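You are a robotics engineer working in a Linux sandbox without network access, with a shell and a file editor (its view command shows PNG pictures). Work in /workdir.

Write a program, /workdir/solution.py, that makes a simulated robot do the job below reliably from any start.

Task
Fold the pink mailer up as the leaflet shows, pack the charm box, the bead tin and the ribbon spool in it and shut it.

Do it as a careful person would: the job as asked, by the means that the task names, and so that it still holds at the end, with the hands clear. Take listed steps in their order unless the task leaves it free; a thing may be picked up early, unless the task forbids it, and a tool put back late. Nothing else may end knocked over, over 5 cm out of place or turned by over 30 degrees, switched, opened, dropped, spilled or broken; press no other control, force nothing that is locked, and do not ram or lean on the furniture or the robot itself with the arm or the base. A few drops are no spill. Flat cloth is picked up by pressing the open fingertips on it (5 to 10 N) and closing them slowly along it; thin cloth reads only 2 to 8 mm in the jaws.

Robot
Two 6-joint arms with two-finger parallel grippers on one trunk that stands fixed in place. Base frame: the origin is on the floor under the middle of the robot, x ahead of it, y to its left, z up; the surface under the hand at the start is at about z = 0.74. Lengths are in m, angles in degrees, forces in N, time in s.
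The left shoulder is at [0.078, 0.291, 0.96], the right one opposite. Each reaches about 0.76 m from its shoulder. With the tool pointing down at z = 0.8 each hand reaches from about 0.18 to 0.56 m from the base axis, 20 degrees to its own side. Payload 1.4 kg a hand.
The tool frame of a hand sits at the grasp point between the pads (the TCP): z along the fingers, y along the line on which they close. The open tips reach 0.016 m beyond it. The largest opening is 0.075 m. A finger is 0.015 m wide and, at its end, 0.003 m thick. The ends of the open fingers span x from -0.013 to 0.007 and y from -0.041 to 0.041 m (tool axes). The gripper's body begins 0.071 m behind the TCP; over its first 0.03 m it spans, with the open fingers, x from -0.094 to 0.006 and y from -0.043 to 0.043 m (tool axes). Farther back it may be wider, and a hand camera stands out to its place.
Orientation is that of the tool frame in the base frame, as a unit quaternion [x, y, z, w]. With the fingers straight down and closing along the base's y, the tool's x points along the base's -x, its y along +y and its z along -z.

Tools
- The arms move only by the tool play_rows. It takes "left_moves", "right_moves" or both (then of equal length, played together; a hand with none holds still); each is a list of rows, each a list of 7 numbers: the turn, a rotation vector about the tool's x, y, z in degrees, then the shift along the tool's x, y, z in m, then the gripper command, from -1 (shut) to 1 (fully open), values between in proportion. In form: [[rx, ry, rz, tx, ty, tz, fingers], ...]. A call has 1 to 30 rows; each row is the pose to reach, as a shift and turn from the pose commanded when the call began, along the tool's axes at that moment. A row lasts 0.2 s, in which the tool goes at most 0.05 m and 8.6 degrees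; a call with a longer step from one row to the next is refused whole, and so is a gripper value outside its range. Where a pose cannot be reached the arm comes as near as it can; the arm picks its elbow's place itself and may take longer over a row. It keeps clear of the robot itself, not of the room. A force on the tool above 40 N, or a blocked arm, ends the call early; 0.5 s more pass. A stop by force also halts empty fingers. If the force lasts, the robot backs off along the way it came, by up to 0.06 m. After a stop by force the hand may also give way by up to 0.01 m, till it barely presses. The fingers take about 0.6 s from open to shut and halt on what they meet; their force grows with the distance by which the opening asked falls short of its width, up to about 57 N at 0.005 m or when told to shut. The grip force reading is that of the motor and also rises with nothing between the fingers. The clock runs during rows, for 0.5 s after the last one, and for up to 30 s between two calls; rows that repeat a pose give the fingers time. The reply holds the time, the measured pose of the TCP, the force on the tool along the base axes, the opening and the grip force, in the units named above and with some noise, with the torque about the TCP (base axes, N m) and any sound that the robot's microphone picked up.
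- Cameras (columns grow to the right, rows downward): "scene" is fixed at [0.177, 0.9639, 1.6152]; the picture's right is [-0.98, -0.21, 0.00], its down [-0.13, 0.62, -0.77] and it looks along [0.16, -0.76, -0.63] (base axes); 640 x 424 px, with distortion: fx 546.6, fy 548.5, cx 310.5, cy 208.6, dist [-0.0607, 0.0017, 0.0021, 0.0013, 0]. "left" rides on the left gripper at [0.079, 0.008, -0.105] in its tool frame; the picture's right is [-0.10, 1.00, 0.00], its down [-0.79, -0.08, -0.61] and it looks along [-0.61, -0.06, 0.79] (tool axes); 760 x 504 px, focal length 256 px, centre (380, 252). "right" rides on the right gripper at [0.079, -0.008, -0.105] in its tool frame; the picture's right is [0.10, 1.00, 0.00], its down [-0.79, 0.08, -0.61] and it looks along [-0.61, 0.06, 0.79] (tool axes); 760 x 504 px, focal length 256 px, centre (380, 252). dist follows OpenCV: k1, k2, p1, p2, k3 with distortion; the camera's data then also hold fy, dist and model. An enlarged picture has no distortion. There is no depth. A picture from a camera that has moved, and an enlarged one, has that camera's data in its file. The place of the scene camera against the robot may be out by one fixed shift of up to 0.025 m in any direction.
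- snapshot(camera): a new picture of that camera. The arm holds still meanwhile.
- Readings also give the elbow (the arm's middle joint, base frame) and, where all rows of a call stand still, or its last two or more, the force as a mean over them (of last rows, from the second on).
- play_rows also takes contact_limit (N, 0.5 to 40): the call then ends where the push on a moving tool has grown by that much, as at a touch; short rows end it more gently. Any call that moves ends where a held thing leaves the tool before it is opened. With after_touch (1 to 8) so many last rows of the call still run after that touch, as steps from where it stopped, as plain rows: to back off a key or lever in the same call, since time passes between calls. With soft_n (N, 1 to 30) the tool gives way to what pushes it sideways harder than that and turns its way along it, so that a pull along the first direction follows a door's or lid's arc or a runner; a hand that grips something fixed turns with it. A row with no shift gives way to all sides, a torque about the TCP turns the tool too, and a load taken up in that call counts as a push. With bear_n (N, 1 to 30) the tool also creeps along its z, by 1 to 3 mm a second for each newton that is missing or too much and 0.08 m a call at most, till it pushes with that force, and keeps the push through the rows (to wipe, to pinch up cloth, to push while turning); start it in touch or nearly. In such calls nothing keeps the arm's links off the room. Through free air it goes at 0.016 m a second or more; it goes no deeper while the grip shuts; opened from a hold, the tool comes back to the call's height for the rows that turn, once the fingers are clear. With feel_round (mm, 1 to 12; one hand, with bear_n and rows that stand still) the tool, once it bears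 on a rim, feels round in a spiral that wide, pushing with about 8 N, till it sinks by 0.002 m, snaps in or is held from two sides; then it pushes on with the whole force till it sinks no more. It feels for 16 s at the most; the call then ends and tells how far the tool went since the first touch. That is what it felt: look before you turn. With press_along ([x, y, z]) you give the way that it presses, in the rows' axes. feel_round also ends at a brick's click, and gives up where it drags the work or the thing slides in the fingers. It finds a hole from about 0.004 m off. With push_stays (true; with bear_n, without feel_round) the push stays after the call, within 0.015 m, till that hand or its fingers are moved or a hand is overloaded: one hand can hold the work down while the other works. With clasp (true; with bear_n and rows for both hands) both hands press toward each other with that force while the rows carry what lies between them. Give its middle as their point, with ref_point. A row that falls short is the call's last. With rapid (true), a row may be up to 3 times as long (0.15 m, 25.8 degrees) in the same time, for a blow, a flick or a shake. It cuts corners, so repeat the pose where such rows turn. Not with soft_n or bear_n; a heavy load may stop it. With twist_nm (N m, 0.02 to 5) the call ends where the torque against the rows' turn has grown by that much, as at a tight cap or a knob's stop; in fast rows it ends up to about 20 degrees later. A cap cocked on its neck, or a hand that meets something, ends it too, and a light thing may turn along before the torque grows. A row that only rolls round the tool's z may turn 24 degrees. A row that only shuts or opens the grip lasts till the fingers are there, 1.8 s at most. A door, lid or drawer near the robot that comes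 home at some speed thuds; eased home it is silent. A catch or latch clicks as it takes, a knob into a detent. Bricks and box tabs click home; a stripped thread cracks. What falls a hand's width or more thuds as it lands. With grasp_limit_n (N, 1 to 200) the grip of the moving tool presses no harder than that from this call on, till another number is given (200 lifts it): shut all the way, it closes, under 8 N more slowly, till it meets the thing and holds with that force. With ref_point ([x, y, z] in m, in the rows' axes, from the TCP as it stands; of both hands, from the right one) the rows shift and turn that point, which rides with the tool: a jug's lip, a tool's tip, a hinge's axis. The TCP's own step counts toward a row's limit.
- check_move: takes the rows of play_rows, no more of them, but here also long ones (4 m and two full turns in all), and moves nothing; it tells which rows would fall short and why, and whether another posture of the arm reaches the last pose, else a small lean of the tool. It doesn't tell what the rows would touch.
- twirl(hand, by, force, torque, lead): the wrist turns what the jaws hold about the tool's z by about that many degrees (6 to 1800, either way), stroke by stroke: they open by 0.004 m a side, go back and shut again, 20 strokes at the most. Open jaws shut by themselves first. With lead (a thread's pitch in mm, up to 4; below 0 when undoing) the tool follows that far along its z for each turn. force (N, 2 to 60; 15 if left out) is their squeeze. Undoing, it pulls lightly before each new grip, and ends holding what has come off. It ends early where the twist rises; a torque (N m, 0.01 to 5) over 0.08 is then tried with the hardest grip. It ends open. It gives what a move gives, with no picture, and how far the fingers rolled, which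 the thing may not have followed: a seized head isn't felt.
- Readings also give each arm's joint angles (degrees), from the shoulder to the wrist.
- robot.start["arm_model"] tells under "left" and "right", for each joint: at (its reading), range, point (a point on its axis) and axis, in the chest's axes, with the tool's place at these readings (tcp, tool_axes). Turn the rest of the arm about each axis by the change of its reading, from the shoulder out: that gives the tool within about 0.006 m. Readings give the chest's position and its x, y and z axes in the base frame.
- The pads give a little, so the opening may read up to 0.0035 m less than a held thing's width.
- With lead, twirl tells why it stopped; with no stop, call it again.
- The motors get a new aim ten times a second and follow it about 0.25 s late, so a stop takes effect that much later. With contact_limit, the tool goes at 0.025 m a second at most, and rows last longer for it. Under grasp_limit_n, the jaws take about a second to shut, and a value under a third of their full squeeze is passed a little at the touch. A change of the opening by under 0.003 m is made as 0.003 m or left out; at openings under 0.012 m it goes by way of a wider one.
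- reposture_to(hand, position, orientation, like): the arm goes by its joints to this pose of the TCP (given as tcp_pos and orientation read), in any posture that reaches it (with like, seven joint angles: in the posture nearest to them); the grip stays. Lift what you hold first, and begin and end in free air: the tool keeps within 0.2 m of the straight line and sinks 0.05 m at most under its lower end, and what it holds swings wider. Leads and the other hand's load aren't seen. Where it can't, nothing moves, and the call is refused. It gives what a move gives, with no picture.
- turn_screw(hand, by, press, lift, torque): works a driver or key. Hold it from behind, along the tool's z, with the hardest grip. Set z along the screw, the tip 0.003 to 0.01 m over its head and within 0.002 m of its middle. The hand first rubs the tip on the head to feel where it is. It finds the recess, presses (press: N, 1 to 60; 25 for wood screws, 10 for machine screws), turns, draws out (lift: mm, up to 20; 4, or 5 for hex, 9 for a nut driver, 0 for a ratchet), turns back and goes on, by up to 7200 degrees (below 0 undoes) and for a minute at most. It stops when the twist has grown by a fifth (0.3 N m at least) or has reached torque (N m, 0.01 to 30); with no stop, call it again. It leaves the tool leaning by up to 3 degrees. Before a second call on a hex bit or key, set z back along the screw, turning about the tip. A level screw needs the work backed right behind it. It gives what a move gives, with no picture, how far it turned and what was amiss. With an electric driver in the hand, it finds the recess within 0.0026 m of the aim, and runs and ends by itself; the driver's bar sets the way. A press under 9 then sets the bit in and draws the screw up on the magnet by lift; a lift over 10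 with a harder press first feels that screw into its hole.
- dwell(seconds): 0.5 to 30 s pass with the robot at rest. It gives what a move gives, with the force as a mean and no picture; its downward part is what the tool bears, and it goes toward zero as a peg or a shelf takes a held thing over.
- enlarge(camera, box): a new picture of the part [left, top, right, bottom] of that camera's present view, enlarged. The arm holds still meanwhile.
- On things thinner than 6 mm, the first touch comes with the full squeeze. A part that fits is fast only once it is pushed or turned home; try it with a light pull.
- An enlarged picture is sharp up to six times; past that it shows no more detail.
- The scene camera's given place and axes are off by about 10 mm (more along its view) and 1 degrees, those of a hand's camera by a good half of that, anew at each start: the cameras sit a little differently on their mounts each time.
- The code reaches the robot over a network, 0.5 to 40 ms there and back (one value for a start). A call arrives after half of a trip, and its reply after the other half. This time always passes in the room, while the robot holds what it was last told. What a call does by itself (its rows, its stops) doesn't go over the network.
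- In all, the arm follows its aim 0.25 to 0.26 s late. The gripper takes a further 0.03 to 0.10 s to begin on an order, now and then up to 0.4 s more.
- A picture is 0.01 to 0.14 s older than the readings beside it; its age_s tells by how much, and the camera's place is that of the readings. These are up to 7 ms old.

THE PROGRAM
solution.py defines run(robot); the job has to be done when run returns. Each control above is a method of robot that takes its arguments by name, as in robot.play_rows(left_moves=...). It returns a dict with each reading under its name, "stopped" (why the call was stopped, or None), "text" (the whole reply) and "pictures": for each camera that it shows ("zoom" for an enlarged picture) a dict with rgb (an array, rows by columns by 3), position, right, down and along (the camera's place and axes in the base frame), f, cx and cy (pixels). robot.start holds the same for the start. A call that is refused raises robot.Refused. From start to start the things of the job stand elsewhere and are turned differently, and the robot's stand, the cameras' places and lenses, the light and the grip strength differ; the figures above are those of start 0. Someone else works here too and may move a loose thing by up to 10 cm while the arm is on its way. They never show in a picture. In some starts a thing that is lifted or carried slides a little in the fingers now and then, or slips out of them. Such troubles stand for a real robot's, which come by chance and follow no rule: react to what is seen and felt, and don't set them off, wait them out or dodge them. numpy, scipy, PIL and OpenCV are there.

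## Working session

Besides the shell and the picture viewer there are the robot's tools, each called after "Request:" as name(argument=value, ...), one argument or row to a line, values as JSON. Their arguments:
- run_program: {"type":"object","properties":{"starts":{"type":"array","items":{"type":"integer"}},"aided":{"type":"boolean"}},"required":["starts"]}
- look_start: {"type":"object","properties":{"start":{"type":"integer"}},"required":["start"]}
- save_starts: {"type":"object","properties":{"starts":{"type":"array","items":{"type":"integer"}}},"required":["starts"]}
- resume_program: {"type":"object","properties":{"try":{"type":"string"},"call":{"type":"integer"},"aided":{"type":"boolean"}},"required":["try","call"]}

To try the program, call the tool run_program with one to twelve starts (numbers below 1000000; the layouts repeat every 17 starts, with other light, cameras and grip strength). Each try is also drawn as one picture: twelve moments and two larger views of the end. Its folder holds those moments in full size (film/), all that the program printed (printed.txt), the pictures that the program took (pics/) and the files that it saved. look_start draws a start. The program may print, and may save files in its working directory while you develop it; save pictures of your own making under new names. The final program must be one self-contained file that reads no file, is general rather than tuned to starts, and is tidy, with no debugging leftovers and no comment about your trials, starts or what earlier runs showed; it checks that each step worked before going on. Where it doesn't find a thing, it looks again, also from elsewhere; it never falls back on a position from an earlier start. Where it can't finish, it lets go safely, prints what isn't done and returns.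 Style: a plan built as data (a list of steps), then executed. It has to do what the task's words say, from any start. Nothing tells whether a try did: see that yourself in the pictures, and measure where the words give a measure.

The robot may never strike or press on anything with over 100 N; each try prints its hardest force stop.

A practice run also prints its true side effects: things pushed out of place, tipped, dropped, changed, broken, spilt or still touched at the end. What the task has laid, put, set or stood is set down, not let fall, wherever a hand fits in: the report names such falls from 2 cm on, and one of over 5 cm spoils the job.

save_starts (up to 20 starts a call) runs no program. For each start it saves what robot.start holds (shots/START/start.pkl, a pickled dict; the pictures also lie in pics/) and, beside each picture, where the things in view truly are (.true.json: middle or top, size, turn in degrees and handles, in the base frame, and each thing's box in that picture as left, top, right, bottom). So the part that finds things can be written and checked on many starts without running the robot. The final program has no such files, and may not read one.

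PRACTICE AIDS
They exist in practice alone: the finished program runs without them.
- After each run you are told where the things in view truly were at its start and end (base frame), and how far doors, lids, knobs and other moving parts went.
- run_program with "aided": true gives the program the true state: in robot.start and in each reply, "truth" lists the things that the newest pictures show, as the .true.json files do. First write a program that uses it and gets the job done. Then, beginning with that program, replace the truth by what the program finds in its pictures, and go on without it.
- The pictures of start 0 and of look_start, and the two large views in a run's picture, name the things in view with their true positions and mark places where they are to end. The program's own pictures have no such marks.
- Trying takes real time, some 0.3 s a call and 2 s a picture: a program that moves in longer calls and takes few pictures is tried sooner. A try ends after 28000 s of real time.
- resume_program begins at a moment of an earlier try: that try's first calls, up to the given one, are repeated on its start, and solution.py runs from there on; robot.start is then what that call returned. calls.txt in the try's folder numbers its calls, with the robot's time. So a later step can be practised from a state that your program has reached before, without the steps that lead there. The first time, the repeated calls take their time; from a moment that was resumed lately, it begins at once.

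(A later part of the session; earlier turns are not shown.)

Request:
resume_program(
  try="086_start8",
  call=150,
  aided=true,
)

```text
start 8: the program ran to its end; ended at 139 s after 10 calls; force stops 1, the hardest at 44 N; side effects: none; picture: runs/088_start8/film.png
truly, at the start (base frame, m): pink mailer middle [0.428, -0.105, 0.741], turned -65.0 degrees; charm box middle [0.355, 0.253, 0.752], turned -90.0 degrees; pink mailer inside top [0.432, -0.103, 0.743], turned -65.0 degrees; bead tin middle [0.445, 0.246, 0.752], turned -104.0 degrees; ribbon spool middle [0.535, 0.24, 0.752], turned -79.0 degrees; pink mailer left front ear middle [0.298, -0.038, 0.741], turned to -0.0 degrees (shut 90.0, open 0.0); pink mailer front wall middle [0.347, -0.144, 0.741], turned to 0.0 degrees (shut 90.0, open 0.0); pink mailer left outer wall middle [0.375, 0.008, 0.741], turned to -0.0 degrees (shut 90.0, open 0.0); pink mailer left wall top middle [0.36, 0.039, 0.741], turned to 0.0 degrees (shut 90.0, open 0.0); pink mailer left inner wall middle [0.346, 0.07, 0.741], turned to 0.0 degrees (shut 90.0, open 0.0); order tray middle [0.445, 0.246, 0.744], turned -94.0 degrees; pink mailer left back ear middle [0.46, 0.038, 0.741], turned to 0.0 degrees (shut 90.0, open 0.0); pink mailer right front ear middle [0.397, -0.248, 0.741], turned to -0.0 degrees (shut 90.0, open 0.0); pink mailer back wall middle [0.511, -0.066, 0.741], turned to -0.0 degrees (shut 90.0, open 0.0); pink mailer right outer wall middle [0.482, -0.218, 0.741], turned to -0.0 degrees (shut 90.0, open 0.0); pink mailer right wall top middle [0.497, -0.25, 0.741], turned to 0.0 degrees (shut 90.0, open 0.0)
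truly, at the end (base frame, m): pink mailer middle [0.387, -0.206, 0.742], turned -115.0 degrees; charm box middle [0.355, 0.253, 0.752], turned -90.0 degrees; pink mailer inside top [0.391, -0.207, 0.743], turned -115.0 degrees; bead tin middle [0.445, 0.246, 0.752], turned -104.0 degrees; ribbon spool middle [0.535, 0.24, 0.752], turned -79.0 degrees; pink mailer right inner wall middle [0.305, -0.381, 0.742], turned to 0.0 degrees (shut 90.0, open 0.0); pink mailer right wall top middle [0.319, -0.35, 0.742], turned to 0.1 degrees (shut 90.0, open 0.0); pink mailer right outer wall middle [0.334, -0.319, 0.742], turned to 0.0 degrees (shut 90.0, open 0.0); pink mailer right front ear middle [0.257, -0.273, 0.742], turned to 0.0 degrees (shut 90.0, open 0.0); pink mailer right back ear middle [0.419, -0.349, 0.742], turned to 0.1 degrees (shut 90.0, open 0.0); pink mailer front wall middle [0.305, -0.167, 0.742], turned to 0.0 degrees (shut 90.0, open 0.0); pink mailer right lid wing middle [0.506, -0.377, 0.742], turned to -0.0 degrees (shut 90.0, open 0.0); pink mailer left front ear middle [0.355, -0.063, 0.742], turned to 0.0 degrees (shut 90.0, open 0.0); pink mailer back wall middle [0.469, -0.244, 0.742], turned to -0.0 degrees (shut 90.0, open 0.0); pink mailer left outer wall middle [0.44, -0.092, 0.742], turned to 0.0 degrees (shut 90.0, open 0.0); pink mailer left wall top middle [0.454, -0.061, 0.742], turned to -0.1 degrees (shut 90.0, open 0.0)
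truly, parts that move: pink mailer left front ear turns from 90 (shut) to 0 (open) degrees: -0 at the start, -0 to -0 on the way, 0 at the end; pink mailer front wall turns from 90 (shut) to 0 (open) degrees: 0 at the start, 0 to 0 on the way, 0 at the end; pink mailer left outer wall turns from 90 (shut) to 0 (open) degrees: -0 at the start, -0 to -0 on the way, 0 at the end; pink mailer left wall top turns from 90 (shut) to 0 (open) degrees: 0 at the start, -0.1 to 0 on the way, -0.1 at the end; pink mailer left inner wall turns from 90 (shut) to 0 (open) degrees: 0 at the start, 0 to 0.1 on the way, 0.1 at the end; pink mailer left back ear turns from 90 (shut) to 0 (open) degrees: 0 at the start, 0 to 0 on the way, 0 at the end; pink mailer right front ear turns from 90 (shut) to 0 (open) degrees: -0 at the start, -0 to -0 on the way, 0 at the end; pink mailer back wall turns from 90 (shut) to 0 (open) degrees: -0 at the start, -0 to -0 on the way, -0 at the end
Could not roll the right side wall over and lock it. Not done: roll the right side wall over and lock it; roll the left side wall over and lock it; pack the charm box; pack the bead tin; pack the ribb
```

```bash
cd /workdir; cat solution.py; wc -l src/*.py; ls runs | tail -20
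```

```text
import sys; sys.path.insert(0,'/workdir/dev')
from dv import *
def first(s): s.rolled.add('right'); s.tries['roll the right side wall over and lock it']=3
run=dev(resume=('086_start8',606),stop_at='roll the left',first=first)
  125 src/a_geom.py
  247 src/b_arm.py
   63 src/c_box.py
  113 src/c_vision.py
  112 src/d_blank.py
  195 src/e_track.py
   65 src/f_items.py
  243 src/g_bench.py
  329 src/h_fold.py
  188 src/i_pack.py
  100 src/j_shut.py
   82 src/z_plan.py
 1862 total
074_start3
075_start3
076_start3
077_start3
078_start3
079_start3
080_start3
081_start3
082_start3
083_start14
083_start4
083_start8
084_start0
084_start14
084_start4
084_start8
085_start8
086_start8
087_start8
088_start8
```

```bash
cd /workdir; cat src/a_geom.py src/b_arm.py src/c_box.py
```

```text
from collections import Counter, namedtuple
from copy import copy
from functools import partial
from itertools import product

import cv2
import numpy as np
from scipy.linalg import block_diag
from scipy.ndimage import map_coordinates
from scipy.optimize import least_squares
from scipy.spatial.transform import Rotation

SIDES = ("left", "right")
SIGN = {"left": 1, "right": -1}
OTHER = {"left": "right", "right": "left"}
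TABLE = 0.740
X, Y, Z = np.eye(3)


class Trouble(Exception):
    """A step did not come out as it should."""


# ---------------------------------------------------------------- geometry

def unit(v):
    v = np.asarray(v, float)
    return v / np.linalg.norm(v)


def sin(degrees):
    return np.sin(np.radians(degrees))


def cos(degrees):
    return np.cos(np.radians(degrees))


def blend(x, xs, rows):
    """Rows given at xs, interpolated at x."""
    return np.array([np.interp(x, xs, column) for column in np.transpose(rows)])


def pose(R=None, p=(0, 0, 0)):
    T = np.eye(4)
    if R is not None:
        T[:3, :3] = R
    T[:3, 3] = p
    return T


def inv(T):
    return pose(T[:3, :3].T, -T[:3, :3].T @ T[:3, 3])


def app(T, points):
    return np.asarray(points, float) @ T[:3, :3].T + T[:3, 3]


def app_each(poses, point):
    return (np.asarray(poses) @ np.r_[point, 1])[:, :3]


def rot(axis, degrees):
    x, y, z = unit(axis)
    K = np.array([[0, -z, y], [z, 0, -x], [-y, x, 0]])
    return np.eye(3) + sin(degrees) * K + (1 - cos(degrees)) * K @ K


def about(point, axis, degrees):
    R = rot(axis, degrees)
    return pose(R, point - R @ np.asarray(point, float))


def rotvec(R):
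    return Rotation.from_matrix(R).as_rotvec()


def nudge(v):
    """The pose of a turn v[:3] (degrees) and a shift v[3:] (mm)."""
    return pose(Rotation.from_rotvec(v[:3], degrees=True).as_matrix(), np.asarray(v[3:]) / 1000)


def frame(z, x):
    """Axes with the given z, and an x as near the given one as may be."""
    z, x = unit(z), np.asarray(x, float)
    x = unit(x - z * (x @ z))
    return np.column_stack([x, np.cross(z, x), z])


def between(A, B, t):
    turn = Rotation.from_rotvec(t * rotvec(A[:3, :3].T @ B[:3, :3])).as_matrix()
    return pose(A[:3, :3] @ turn, A[:3, 3] + t * (B[:3, 3] - A[:3, 3]))


def apart(A, B):
    """Distance and angle between two poses."""
    return np.linalg.norm(A[:3, 3] - B[:3, 3]), np.degrees(np.linalg.norm(rotvec(A[:3, :3].T @ B[:3, :3])))


def shifted(T, by):
    return pose(None, by) @ T


def back(T, distance):
    return T @ pose(None, (0, 0, -distance))


def bearing(v):
    return np.degrees(np.arctan2(v[1], v[0]))


def on_table(x, y, yaw):
    return pose(rot(Z, yaw), (x, y, TABLE))


def heading(T):
    return bearing(T[:, 0])


def downward(p, yaw=0.0, pitch=0.0, roll=0.0):
    """A tool pose with the fingers down, then leant forward (pitch) and to the left (roll), and turned."""
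    return pose(rot(Z, yaw) @ rot(Y, -pitch) @ rot(X, roll) @ frame(-Z, -X), p)


# ---------------------------------------------------------------- arms

JOINTS = [0, 1, 3, 4, 5, 6]
WRIST = (-0.044, 0, -0.167)                                 # places in the tool's axes
TIP = (0, 0, 0.016)
BULGES = [(0.084, 0, -0.118), (-0.078, 0, -0.085), WRIST]
PLATE = (0.175, 0.86)                                       # x and z of the upper front edge of the plate under the arms
JOINT_LAG = np.array([0.2, 0.75, 0.55, 0.45, 0.45, 0.38])   # degrees by which friction holds each joint back
STIFFNESS = np.array([80, 80, 80, 10, 10, 10])              # N m per radian
MOST_GIVE = (0.114, 18.5)                                   # with more than this (m, degrees) an arm counts as blocked
BACKLASH = np.array([0.16, 0.03, 0.0, 0.0, 0.0, 0.05])      # degrees by which each link trails its motor
# Expected spread of what is calibrated: camera mount, arm base, joint zeros, sag per N m.
SPREAD = np.array([0.8, 0.8, 0.8, 8, 8, 14, 0.3, 0.3, 0.3, 5, 5, 3, 1, 1, 1.5, 2, 1.5, 1, 0.1, 0.15, 0.4, 0.4])


class Arm:
    """Kinematics of one arm, with the difference between where it reads and where it truly is."""

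    def __init__(self, start, side):
        model = start["arm_model"][side]
        chest = pose(None, (0, 0, start["chest position"][2]))
        self.side = side
        self.rest = np.array(model["at"])[JOINTS]
        self.limits = np.array(model["range"])[JOINTS]
        self.points = app(chest, np.array(model["point"])[JOINTS])
        self.axes = np.array([unit(a) for a in np.array(model["axis"])[JOINTS]])
        self.tool = pose(frame(model["tool_axes"][2], model["tool_axes"][0]), app(chest, model["tcp"]))
        self.command = self.reading(start)
        picture = Picture(start["pictures"][side])
        self.given_mount, self.focal, self.centre = inv(self.command) @ picture.pose, picture.focal, picture.centre
        self.q = self.wanted = self.solve(self.command, self.rest)[0]
        self.lead = np.zeros(6)
        self.push = np.zeros(3)
        self.trailing = np.zeros(6)
        self.opening = start[side + "_gripper_width"]
        self.calibrate(np.zeros(len(SPREAD)))

    def calibrate(self, values):
        self.values = values
        self.mount = self.given_mount @ nudge(values[:6])
        self.base = pose(None, self.points[0]) @ nudge(values[6:12]) @ pose(None, -self.points[0])
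        self.zeros = values[12:18]
        self.sag = np.r_[0, values[18:22], 0]

    def reading(self, reply):
        return pose(Rotation.from_quat(reply[self.side + "_orientation"]).as_matrix(), reply[self.side + "_tcp_pos"])

    def chain(self, q):
        """The tool's pose, and a point and the direction of each joint's axis."""
        T, points, axes = np.eye(4), [], []
        for point, axis, turn in zip(self.points, self.axes, q - self.rest):
            points.append(app(T, point))
            axes.append(T[:3, :3] @ axis)
            T = T @ about(point, axis, turn)
        return T @ self.tool, np.array(points), np.array(axes)

    def solve(self, T, q):
        """Joint angles near q that read as the pose T, and by how much they miss it."""
        q = np.array(q, float)
        for _ in range(30):
            now, points, axes = self.chain(q)
            miss = np.r_[T[:3, 3] - now[:3, 3], 0.2 * rotvec(T[:3, :3] @ now[:3, :3].T)]
            if np.linalg.norm(miss) < 2e-5:
                break
            J = np.vstack([np.cross(axes, now[:3, 3] - points).T, 0.2 * axes.T])
            step = np.linalg.solve(J.T @ J + 1e-5 * np.eye(6), J.T @ miss)
            q += np.degrees(step * min(1, 0.4 / np.abs(step).max()))
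            q[2] = np.clip(q[2], 1, 178)
        return q, np.linalg.norm(miss)

    def weight(self, q):
        """The torque that the links' weight puts on each joint."""
        T, points, axes = self.chain(q)
        middles = np.vstack([(points[1:4] + points[2:5]) / 2, app(T, [(-0.044, 0, -0.15), (-0.035, 0, -0.085)])])
        pull = np.outer([1.4, 1.0, 0.45, 0.4, 0.7], -9.8 * Z)
        torques = np.einsum("jlk,jk->jl", np.cross(middles[None] - points[:, None], pull[None]), axes)
        return (torques * np.triu(np.ones((6, 5)), -1)).sum(1)

    def true_pose(self, q, trailing=0.0, weight=None):
        weight = self.weight(q) if weight is None else weight
        return self.base @ self.chain(q + self.zeros + self.sag * weight - BACKLASH * trailing)[0]

    def joints_for(self, T, near):
        """The readings at which the tool truly has the pose T, and the degrees left to the nearest joint stop."""
        q, miss = self.solve(inv(self.base) @ T, near + self.zeros)
        q = q - self.zeros - self.sag * self.weight(q)
        room = np.minimum(q - self.limits[:, 0], self.limits[:, 1] - q)
        room[2] -= 15
        return q, (room.min() if miss < 1e-3 else -90.0)

    def give(self, q, force):
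        """The degrees by which the joints give way when the fingertips push with this force."""
        T, points, axes = self.chain(q)
        return np.degrees(np.cross(axes, app(T, TIP) - points) @ force / STIFFNESS)

    def felt(self):
        """The force with which the fingertips push, as the joints' give tells it."""
        T, points, axes = self.chain(self.q)
        levers = np.cross(axes, app(T, TIP) - points) / (STIFFNESS * JOINT_LAG)[:, None]
        return self.push + np.linalg.lstsq(levers, np.radians(self.wanted - self.q) / JOINT_LAG, rcond=None)[0]

    def posture(self, T):
        swivel = bearing(app(T, WRIST) - self.points[0]) * self.axes[0, 2]
        return self.joints_for(T, np.array([swivel, 30, 100, 50, 90, 0]))

    def room(self, T):
        """The degrees left to the nearest joint stop, or the millimetres between the hand and the robot's own plate."""
        x, _, z = app(T, BULGES).T
        return min(self.posture(T)[1], 1000 * np.hypot(np.maximum(x - PLATE[0], 0), np.maximum(z - PLATE[1], 0)).min() - 20)

    def swing(self, goals):
        """Poses on the way to each goal in turn along which the joints turn evenly."""
        path, q = [], self.wanted
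        for goal in goals:
            before, q = q, self.posture(goal)[0]
            count = int(np.abs(q - before).max() / 12) + 1
            path += [self.true_pose(before + (q - before) * k / count) for k in range(1, count)] + [goal]
        return path

    @property
    def pose(self):
        return self.true_pose(self.q, self.trailing)

    @property
    def aim(self):
        return self.true_pose(self.wanted)


class Rig:
    """The robot, moved in true poses of the tools."""

    def __init__(self, robot):
        self.robot = robot
        self.reply = robot.start
        self.clicks = 0
        self.arms = {side: Arm(robot.start, side) for side in SIDES}

    def call(self, name, **arguments):
        reply = getattr(self.robot, name)(**arguments)
        if "clock" in reply:
            self.reply = reply
            self.clicks += sum(line.count("click") for line in reply["text"].splitlines() if line.startswith("heard"))
            for arm in self.arms.values():
                arm.q = arm.solve(arm.reading(reply), np.array(reply[arm.side + "_joint angles"])[JOINTS])[0]
        return reply

    def width(self, side):
        return self.reply[side + "_gripper_width"]

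    def plan_rows(self, arm, path, pushes, step):
        """For each row on the way through the poses of path: joints wanted, their lead, the push and the command."""
        rows, last, q, lead, pushed, command = [], arm.aim, arm.wanted, arm.lead, arm.push, arm.command
        for goal, push in zip(path, np.broadcast_to(pushes, (len(path), 3))):
            distance, angle = apart(last, goal)
            change = np.linalg.norm(push - pushed)
            count = int(np.ceil(max((distance + 0.002 * change) / step, (angle + change) / min(6.0, 400 * step), 1e-3)))
            for t in np.arange(1, count + 1) / count:
                new, room = arm.joints_for(between(last, goal, t), q)
                if room < -6:
                    raise Trouble(f"the {arm.side} hand cannot reach {np.round(goal[:3, 3], 3)}")
                force = pushed + t * (push - pushed)
                lead = np.clip(lead + 2 * (new - q), -JOINT_LAG, JOINT_LAG)
                q = new
                force = force / max(1, *np.divide(apart(arm.chain(q)[0], arm.chain(q + arm.give(q, force))[0]), MOST_GIVE))
                before, command = command, arm.chain(q + lead + arm.give(q, force))[0]
                parts = int(max(np.divide(apart(before, command), (0.045, 8)))) + 1
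                rows += [(q, lead, force, between(before, command, (k + 1) / parts)) for k in range(parts)]
            last, pushed = goal, push
        return rows

    def move(self, paths, pushes=None, step=0.03, opening=None, linger=0, carrying=False, **options):
        """Take the hands along their paths (side: poses), pushing as told (side: forces). The other keeps on as it is."""
        plans = {side: [(arm.wanted, arm.lead, arm.push, arm.command)] for side, arm in self.arms.items()}
        for side, path in paths.items():
            plans[side] = self.plan_rows(self.arms[side], np.reshape(path, (-1, 4, 4)), (pushes or {}).get(side, 0.0), step)
            if opening is not None:
                self.arms[side].opening = opening
        count = max(map(len, plans.values())) + linger
        for plan in plans.values():
            plan += plan[-1:] * (count - len(plan))
        for first in range(0, count, 30):
            parts = {side: plan[first:first + 30] for side, plan in plans.items()}
            for _ in range(3):
                stopped = self.play(parts, options)
                if not stopped:
                    break
                if carrying or "left the tool" not in stopped:
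                    raise Trouble(stopped)
                parts = self.rest_of(parts)

    def play(self, parts, options):
        moves = {side + "_moves": self.as_rows(self.arms[side], part) for side, part in parts.items()}
        check = self.call("check_move", **moves)["text"]
        if "fall short" in check:
            raise Trouble(check)
        stopped = self.call("play_rows", **moves, **options)["stopped"]
        for side, part in parts.items():
            self.note_command(self.arms[side], part, stopped)
        return stopped

    def rest_of(self, parts):
        """The rows that are left after a stop, led up to from the present commands."""
        misses = [[np.dot(apart(self.arms[side].chain(row[0])[0], self.arms[side].command), (1, 0.002)) for row in part]
                  for side, part in parts.items()]
        first, rest = np.sum(misses, axis=0).argmin(), {}
        for side, part in parts.items():
            *state, command = part[first]
            lead_in = [(*state, between(self.arms[side].command, command, t)) for t in (0.25, 0.5, 0.75)]
            rest[side] = (lead_in + part[first:])[-30:]
        return rest

    @staticmethod
    def as_rows(arm, part):
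        fingers = float(np.clip(arm.opening / 0.0375 - 1, -1, 1))
        steps = [inv(arm.command) @ row[-1] for row in part]
        return [[*np.degrees(rotvec(T[:3, :3])).tolist(), *T[:3, 3].tolist(), fingers] for T in steps]

    def note_command(self, arm, part, stopped):
        """After a stop the robot takes the measured pose for its command."""
        if stopped:
            arm.wanted, arm.lead, arm.push, arm.command = arm.q, np.zeros(6), np.zeros(3), arm.reading(self.reply)
        else:
            arm.wanted, arm.lead, arm.push, arm.command = part[-1]
        arm.trailing = arm.lead / JOINT_LAG

    def go(self, side, path, push=0.0, **options):
        self.move({side: path}, {side: push}, **options)

    def travel(self, side, goals, **options):
        self.go(side, self.arms[side].swing(np.reshape(goals, (-1, 4, 4))), **options)

    def fingers(self, side, opening, **options):
        arm = self.arms[side]
        self.go(side, arm.aim, arm.push, opening=opening, linger=2, **options)
        return self.width(side)

    def look(self, side, box=None):
        """A picture from a hand's camera, with the calibrated pose of that camera."""
        if box is None:
            picture = Picture(self.call("snapshot", camera=side)["pictures"][side])
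        else:
            picture = Picture(self.call("enlarge", camera=side, box=box)["pictures"]["zoom"])
        arm = self.arms[side]
        picture.pose = arm.pose @ arm.mount
        return picture


# ---------------------------------------------------------------- the mailer
# Its axes: origin on the table under the middle of its floor, x from the front wall to the lid, y to the left.

CARD = 0.003


def mirrored(half):
    return half + [(x, -y) for x, y in half[::-1]]


def make_panels():
    """For each panel: its parent, its crease, and its corners in the flat blank, counter-clockwise."""
    table = [("floor", None, (0, 0), (1, 0), mirrored([(59, 93.3), (-59, 93.3)])),
             ("front wall", "floor", (-59, 0), (-1, 0), mirrored([(-59, 90), (-120.8, 90)])),
             ("back wall", "floor", (59, 0), (1, 0), mirrored([(121.5, 90), (59, 90)])),
             ("lid", "back wall", (122.2, 0), (1, 0), mirrored([(234, 82.3), (122.2, 82.3)])),
             ("tuck flap", "lid", (234, 0), (1, 0), mirrored([(291, 56.8), (286, 69), (272.2, 76.7), (234, 76.7)]))]
    ear = [(61.4, 90), (118.7, 90), (116.8, 118.5), (103, 143.4), (65.4, 143.4)]
    for side, s in SIGN.items():
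        for name, parent, crease, corners in (
                ("front ear", "front wall", (-90, 90), [(-x, y) for x, y in ear[::-1]]),
                ("back ear", "back wall", (90, 90), ear),
                ("outer wall", "floor", (0, 93.3), [(-59.8, 93.3), (59.8, 93.3), (59.8, 156.3), (-59.8, 156.3)]),
                ("wall top", side + " outer wall", (0, 156.3), [(-56, 156.3), (56, 156.3), (56, 163.3), (-56, 163.3)]),
                ("inner wall", side + " wall top", (0, 163.3), [(-55.6, 163.3), (55.6, 163.3), (52.8, 222.3), (-52.8, 222.3)]),
                ("lid wing", "lid", (175, 82.3), [(122.5, 82.3), (227.6, 82.3), (209.4, 134.7), (171.4, 134.7), (153.2, 123.5),
                                                  (137.6, 110.4), (127.2, 96.8)])):
            table.append((f"{side} {name}", parent, (crease[0], s * crease[1]), (0, s), [(x, s * y) for x, y in corners[::s]]))
    return {name: Panel(parent, crease, out, corners) for name, parent, crease, out, corners in table}


class Panel:
    """Its own axes: origin in the middle of its crease, x away from the crease, z out of its inner face."""

    def __init__(self, parent, crease, out, corners):
        self.parent = parent
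        self.flat = pose(frame(Z, (*out, 0)), (*np.divide(crease, 1000), CARD / 2))
        self.corners = app(inv(self.flat), np.c_[np.divide(corners, 1000), np.full(len(corners), CARD / 2)])


PANELS = make_panels()
WINGS = [side + " lid wing" for side in SIDES]


def ears(side, angle):
    return {f"{side} {end} ear": angle for end in ("front", "back")}


def side_wall(side):
    """The angles of a side wall that is locked over its ears."""
    return {**ears(side, 90), side + " outer wall": 90, side + " wall top": 81, side + " inner wall": 99}


def fold(angles):
    """The pose of each panel in the mailer's axes, with the creases at these angles (0 where none is given).
    The angle "tipped" is that by which the whole has tipped over the crease of its back wall."""
    poses, moved = {}, {None: about(PANELS["back wall"].flat[:3, 3], Y, angles.get("tipped", 0.0))}
    for name, panel in PANELS.items():
        poses[name] = moved[panel.parent] @ panel.flat @ pose(rot(Y, -angles.get(name, 0.0)))
        moved[name] = poses[name] @ inv(panel.flat)
    return poses
```

```bash
cd /workdir; cat src/g_bench.py src/z_plan.py
```

```text
# ---------------------------------------------------------------- what the hands can do to the mailer

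PARKED = {"left": downward((0.28, 0.33, 0.97)), "right": downward((0.28, -0.45, 0.97))}

# Where on the table the arms do each step best: x, y, heading, and what of the mailer lies flat meanwhile.
CROSS, BOX = rectangle(0.06, 0.222), rectangle(0.065, 0.095)
STATIONS = {"pry": (0.375, -0.195, -26, OUTLINE),
            "fold": (0.375, -0.12, -65, OUTLINE[OUTLINE[:, 0] > -0.06]),
            "right ears": (0.375, -0.195, -9, CROSS),
            "left ears": (0.36, -0.195, -3, CROSS),
            "right side": (0.362, -0.195, 4, CROSS),
            "left side": (0.368, -0.185, -2, BOX),
            "pack": (0.33, -0.035, -12, np.array(mirrored([(0.11, 0.14), (0.06, 0.14), (-0.065, 0.1)]))),
            "wings": (0.33, -0.08, 13, BOX),
            "shut": (0.468, -0.095, -11, BOX)}


def grip(x, y, lean, flip):
    """The tool's pose in a panel's axes, with its tips at x, y. Without lean (toward y) they point at the crease."""
    z = np.array([-cos(lean), sin(lean), 0])
    R = np.column_stack([np.cross(flip * Z, z), flip * Z, z])
    return pose(R, np.array([x, y, 0]) - R @ TIP)


class Bench(Rig):
    """The robot at the mailer, whose pose is self.M. Points, directions and forces are given in the mailer's axes."""

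    def __init__(self, robot):
        super().__init__(robot)
        self.M, self.angles = None, {}
        self.sure = False                         # whether the last look bore that out
        self.rolled, self.latched = set(), set()  # the sides that have been rolled over, and those whose tabs have clicked in
        self.holder = None                        # the hand that holds the mailer down, and its force
        self.busy = dict.fromkeys(SIDES, False)   # the hands that are at the mailer
        self.tray, self.edge = None, None         # the tray's pose, and an x at which there is table for certain
        self.tries, self.attempt = Counter(), 1

    def demand(self, condition, otherwise):
        if not condition:
            raise Trouble(otherwise)

    def manages(self, what, action, *arguments):
        try:
            action(*arguments)
        except (Trouble, self.robot.Refused) as trouble:
            print(f"Trouble as it went to {what}: {trouble}")
            return False
        return True

    def perform(self, step):
        """Try a step, take the hands off if it goes wrong, and look at what has come of it."""
        self.tries[step.what] += 1
        self.attempt = self.tries[step.what]
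        if not self.manages(step.what, step.action, self):
            self.manages("let go", self.stand_off)
        if self.M is not None and not self.manages("look", self.see, step.outcome):
            self.manages("raise the hands", self.rise)
            self.manages("look", self.see, step.outcome)

    def angle(self, name):
        return self.angles.get(name, 0.0)

    def vec(self, v):
        return np.asarray(v, float) @ self.M[:3, :3].T

    def panel(self, name, changes=None):
        """A panel's pose in the mailer's axes, with some creases at other angles than they have now."""
        return fold({**self.angles, **(changes or {})})[name]

    def place(self, name, changes=None, M=None):
        return (self.M if M is None else M) @ self.panel(name, changes)

    def hand(self, point, z, x, at=TIP):
        """The tool's pose that has its point `at` on `point`, its z along z and its x about along x."""
        R = frame(z, x)
        return self.M @ pose(R, np.asarray(point, float) - R @ at)

    def off(self, T, by):
        return shifted(T, self.vec(by))

    # looking

    def viewpoint(self, side, target, offsets, askance=0):
        """A pose from which the camera faces the target, past the fingers: from the first offset (back, outward, up)
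        that is in easy reach."""
        arm, best = self.arms[side], (-np.inf, None)
        for ahead, aside, up in offsets:
            sight = np.array([ahead, -SIGN[side] * aside, -up])
            for swivel, turn in product((0, 30, -30, 60), (askance, -askance)):
                R = frame(sight, rot(Z, SIGN[side] * swivel) @ (sight * (-1, -1, 0))) @ rot(X, turn) @ rot(Y, 19)
                T = pose(R, target - sight - R @ arm.mount[:3, 3])
                room = min(arm.room(T), 500 * (T[0, 3] - 0.2))
                if room > 12:
                    return T
                best = max(best, (room, T), key=lambda pair: pair[0])
        return best[1]

    def lookout(self, side, higher=0.0):
        offsets = product((0.13, 0.2, 0.07), (0.26 - higher, 0.33), (0.31 + higher, 0.26))
        return self.viewpoint(side, app(self.M, (0.04, 0, 0.04)), offsets, 16)

    def see(self, outcome=None):
        """Bring the free hands to their lookouts and find the mailer's pose and its creases' angles anew; if in doubt,
        or if it has gone far, once more. The outcome holds the angles that creases were meant to take since the last look."""
        free = [side for side in SIDES if not self.busy[side]]
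        for higher, margin in ((0, 0.04), (0.05, 0.15)):
            self.move({side: self.arms[side].swing([self.lookout(side, higher)]) for side in free}, step=0.04, linger=1)
            expected, around = self.M, np.vstack([self.outline(), self.outline(outcome)])
            self.estimate([self.look_at(side, around, margin) for side in free], outcome or {})
            if self.sure and apart(expected, self.M)[0] < 0.05:
                return

    def glance(self, side):
        """Make sure, from where the hand is, that the mailer has not been moved in the meantime."""
        if not any(self.busy.values()):
            self.demand(in_place(self.look(side), self.M, self.angles), "the mailer has been moved")

    def outline(self, changes=None):
        return np.vstack([app(self.M @ T, PANELS[name].corners) for name, T in fold({**self.angles, **(changes or {})}).items()])

    def look_at(self, side, points, margin):
        """A picture enlarged to the surroundings of these points."""
        arm = self.arms[side]
        local = app(inv(arm.pose @ arm.mount), points)
        depth = np.maximum(local[:, 2:], 0.05)
        pixels, pad = arm.centre + arm.focal * local[:, :2] / depth, arm.focal * margin / depth
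        low, high = (pixels - pad).min(0), (pixels + pad).max(0)
        half = arm.centre * min(1, ((high - low) / 2 / arm.centre).max())
        middle = np.clip((low + high) / 2, half, 2 * arm.centre - half)
        return self.look(side, np.r_[middle - half, middle + half].astype(int).tolist())

    def estimate(self, pictures, outcome):
        self.M, self.angles, agreement = track(pictures, self.M, self.angles, outcome, self.locked())
        self.sure = agreement > 0.75

    def locked(self):
        return [name for side in self.latched for name in side_wall(side)] + WINGS * int(self.angle("lid") > 45)

    # moving

    def clear(self, M, outline):
        """The pose M, as much farther to the right as it takes for the outline to stay clear of the tray."""
        points = edge_marks(np.c_[outline, 0 * outline[:, 0]])[0]
        while np.linalg.norm(np.maximum(np.abs(app(inv(self.tray) @ M, points)[:, :2]) - TRAY_HALF, 0), axis=1).min() < 0.012:
            M = shifted(M, -0.005 * Y)
        return M

    def station(self, name):
        x, y, yaw, outline = STATIONS[name]
        return self.clear(on_table(max(x, self.edge + (0.1 if name == "pry" else 0.055)), y, yaw), outline)

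    def is_at(self, name, distance=0.02, angle=6):
        return max(np.divide(apart(self.M, self.station(name)), (distance, angle))) < 1

    def route(self, name):
        goal = self.station(name)
        count = int(max(np.divide(apart(self.M, goal), (0.04, 12)))) + 1
        return [self.clear(between(self.M, goal, (k + 1) / count), STATIONS[name][3]) for k in range(count)]

    def carry(self, station):
        """Slide the mailer to a station with the hands that are at it."""
        if self.is_at(station, 0.006, 2):
            return
        way, held = self.route(station), {side: inv(self.M) @ self.arms[side].aim for side in SIDES if self.busy[side]}
        self.move({side: [M @ G for M in [self.M, *way]] for side, G in held.items()}, dict.fromkeys(held, -1 * Z), step=0.025, linger=1)
        self.M = way[-1]
        if self.holder:
            self.press(self.holder[0], self.arms[self.holder[0]].aim, self.holder[1])

    def come(self, side, goals, opening):
        """Take a hand through these poses. The other one, unless it is at work on the mailer, makes room."""
        goals = {side: np.reshape(goals, (-1, 4, 4))}
        if not self.busy[OTHER[side]]:
            goals[OTHER[side]] = [PARKED[OTHER[side]]]
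        self.arms[side].opening = opening
        self.move({side: self.arms[side].swing(poses) for side, poses in goals.items()}, linger=1)

    def approach(self, side, goals, opening):
        self.come(side, goals, opening)
        self.glance(side)
        self.busy[side] = True

    def leave(self, side, path, **options):
        self.go(side, path, **options)
        self.busy[side] = False
        if self.holder and self.holder[0] == side:
            self.holder = None

    def press(self, side, T, force):
        """Hold the mailer down with the hand at this pose."""
        self.go(side, T, -force * Z, step=0.015, linger=1)
        self.holder = side, force

    def work(self, side, path, pushes=0.0, opening=None, **options):
        """Move one hand, pushing as told; a hand that holds the mailer down leans against that push."""
        if opening is not None:
            self.arms[side].opening = opening
        path = np.reshape(path, (-1, 4, 4))
        paths, pushes = {side: path}, {side: self.vec(np.broadcast_to(pushes, (len(path), 3)))}
        if self.holder and self.holder[0] != side:
            other, force = self.holder
            paths[other], pushes[other] = self.arms[other].aim, -force * Z - 0.5 * pushes[side][-1] * (1, 1, 0)
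        self.move(paths, pushes, **options)

    def insist(self, side, stages, least, most):
        """Go to each stage's pose, pushing in its direction with the force that the hand felt last, within limits."""
        for T, direction in stages:
            force = np.clip(self.arms[side].felt() @ self.vec(direction), least, most)
            self.work(side, T, force * direction, step=0.015)

    def pinch(self, side, name, G, run_up=0.05, opening=0.04):
        T = self.place(name) @ G
        early = shifted(back(T, run_up + 0.02), 0.03 * Z)
        self.approach(side, [early] * int(self.arms[side].room(early) > 3) + [back(T, run_up)], opening)
        self.go(side, T, step=0.02, linger=1)
        self.demand(0.0012 < self.fingers(side, 0, grasp_limit_n=200) < 0.005, f"the {side} hand has missed the {name}")

    def let_go(self, side, run_up=0.07, opening=0.04):
        arm = self.arms[side]
        self.go(side, arm.aim)
        self.fingers(side, opening)
        self.leave(side, back(arm.aim, run_up))

    def stand_off(self):
        """Take the hands off whatever they are at, out along their fingers and up."""
        for side in sorted(SIDES, key=lambda side: bool(self.holder) and self.holder[0] == side):
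            arm = self.arms[side]
            if not self.busy[side]:
                continue
            self.manages("ease off", self.go, side, arm.pose)
            if self.width(side) > 0.001:
                self.manages("open the hand", self.fingers, side, min(self.width(side) + 0.015, 0.075))
            for distance, rise in ((0.06, 0.05), (0.06, 0.0), (0.03, 0.03), (0.0, 0.05)):
                out = back(arm.aim, distance)
                if self.manages("draw back", self.go, side, [out, shifted(out, rise * Z)]):
                    break
        self.busy, self.holder = dict.fromkeys(SIDES, False), None

    def rise(self):
        for side, arm in self.arms.items():
            self.manages("raise a hand", self.go, side, [back(arm.pose, 0.04), shifted(back(arm.pose, 0.04), 0.06 * Z)])


# ---------------------------------------------------------------- the job

class Job(Folding, Packing, Shutting):

    def survey(self):
        """Find the blank, and calibrate both arms on it."""
        self.M, aside = None, 0.05 * (self.attempt - 1)
        self.move({side: self.arms[side].swing([shifted(PARKED[side], -SIGN[side] * aside * Y)]) for side in SIDES}, linger=1)
        mailer, score = find_blank([*map(self.look, SIDES), Picture(self.call("snapshot", camera="scene")["pictures"]["scene"])])
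        self.demand(score > 0.5, "the blank is not to be seen")
        for side in ("right", "left"):
            self.travel(OTHER[side], PARKED[OTHER[side]])
            mailer = calibrate(self, side, mailer)
        self.M, self.angles, self.edge = mailer, {}, app(mailer, np.c_[OUTLINE, 0 * OUTLINE[:, 0]])[:, 0].min()

    def find_tray(self):
        target = np.array([0.42, 0.14 + 0.08 * (self.attempt // 2) * (-1) ** self.attempt, TABLE])
        self.travel("left", self.viewpoint("left", target, [(0.14, 0.1, 0.38), (0.1, 0.1, 0.33)]), linger=1)
        tray, score = find_tray([self.look("left")])
        self.demand(score > 0.45, "the tray is not to be seen")
        self.tray = tray


# A step: what it is, how it is done, the creases' angles that it should leave, how it is known to be done,
# the steps that have to hold before each try at it, and how often it is tried.
Step = namedtuple("Step", "what action outcome done needs tries", defaults=((), 4))

SLIDE = Step("slide the blank between the hands", Job.slide, {}, lambda job: job.is_at("pry", 0.02, 7), tries=12)
SQUARE = Step("turn the mailer square to the robot", Job.turn_round, {}, lambda job: job.is_at("right ears", 0.06, 22))
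EARS = {side: Step(f"fold the {side} ears in", partial(Job.fold_ears, side=side), ears(side, 98),
                   lambda job, side=side: side in job.rolled or all(map(job.ear_is_in, ears(side, 0))), [SQUARE])
        for side in SIDES}
UPRIGHT = Step("stand both walls upright", Job.straighten, {"front wall": 88, "back wall": 81},
               lambda job: "right" in job.rolled or (
                   job.angle("back wall") > 73 and job.angle("front wall") > 84 and job.is_at("right side")))
BRING = {station: Step(f"bring the box {where}", partial(Job.bring_box, station=station), {}, partial(Job.is_at, name=station))
         for station, where in (("pack", "to the tray"), ("wings", "between the hands"))}
PACKED = [Step(f"pack the {name}", partial(Job.pack, name=name), {}, partial(Job.is_packed, name=name), [BRING["pack"]], 7)
          for name in ITEMS]
WINGS_IN = Step("fold the lid's wings in", Job.fold_wings, {"lid": 27, **dict.fromkeys(WINGS, 86)}, Job.wings_are_in,
                [*PACKED, BRING["wings"]])
TUCK = Step("tuck the flap in", Job.tuck, {"lid": 90, "tuck flap": 89}, Job.flap_is_in, [WINGS_IN])

PLAN = [
    Step("find the mailer", Job.survey, {}, lambda job: job.M is not None and job.sure),
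    Step("find the tray", Job.find_tray, {}, lambda job: job.tray is not None),
    Step("pry the front of the blank up", Job.pry, {"back wall": 16, "tipped": 16},
         lambda job: job.angle("back wall") > 8, [SLIDE], 5),
    Step("start the back crease", Job.tip_up, {"back wall": 48, "tipped": 48}, lambda job: job.angle("back wall") > 32),
    Step("fold the front wall up", Job.fold_front, {"tipped": 0, "back wall": 44, "front wall": 85},
         lambda job: job.angle("front wall") > 70),
    Step("fold the back wall up", Job.fold_back, {"back wall": 80, "lid": -21}, lambda job: job.angle("back wall") > 68),
    EARS["right"],
    EARS["left"],
    *(Step(f"roll the {side} side wall over and lock it", partial(Job.fold_side, side=side),
           {**side_wall(side), "front wall": 89, "back wall": 90}, lambda job, side=side: side in job.latched, needs)
      for side, needs in (("right", [EARS["right"], UPRIGHT]), ("left", [EARS["left"]]))),
    *PACKED,
    WINGS_IN,
    TUCK,
    Step("press the lid home", Job.press_lid, {"lid": 91, "tuck flap": 89}, lambda job: job.angle("lid") > 86, [TUCK]),
]


def due(job, step):
    """The step itself, or the first of those that it needs which does not hold."""
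    return next((due(job, need) for need in step.needs if not need.done(job)), step)


def work_through(job, plan):
    for number, step in enumerate(plan):
        while not step.done(job):
            now = due(job, step)
            if job.tries[now.what] == now.tries:
                print(f"Could not {now.what}. Not done: {'; '.join(step.what for step in plan[number:])}.")
                return
            job.perform(now)
    print("The mailer is folded, packed and shut.")


def run(robot):
    work_through(Job(robot), PLAN)
```

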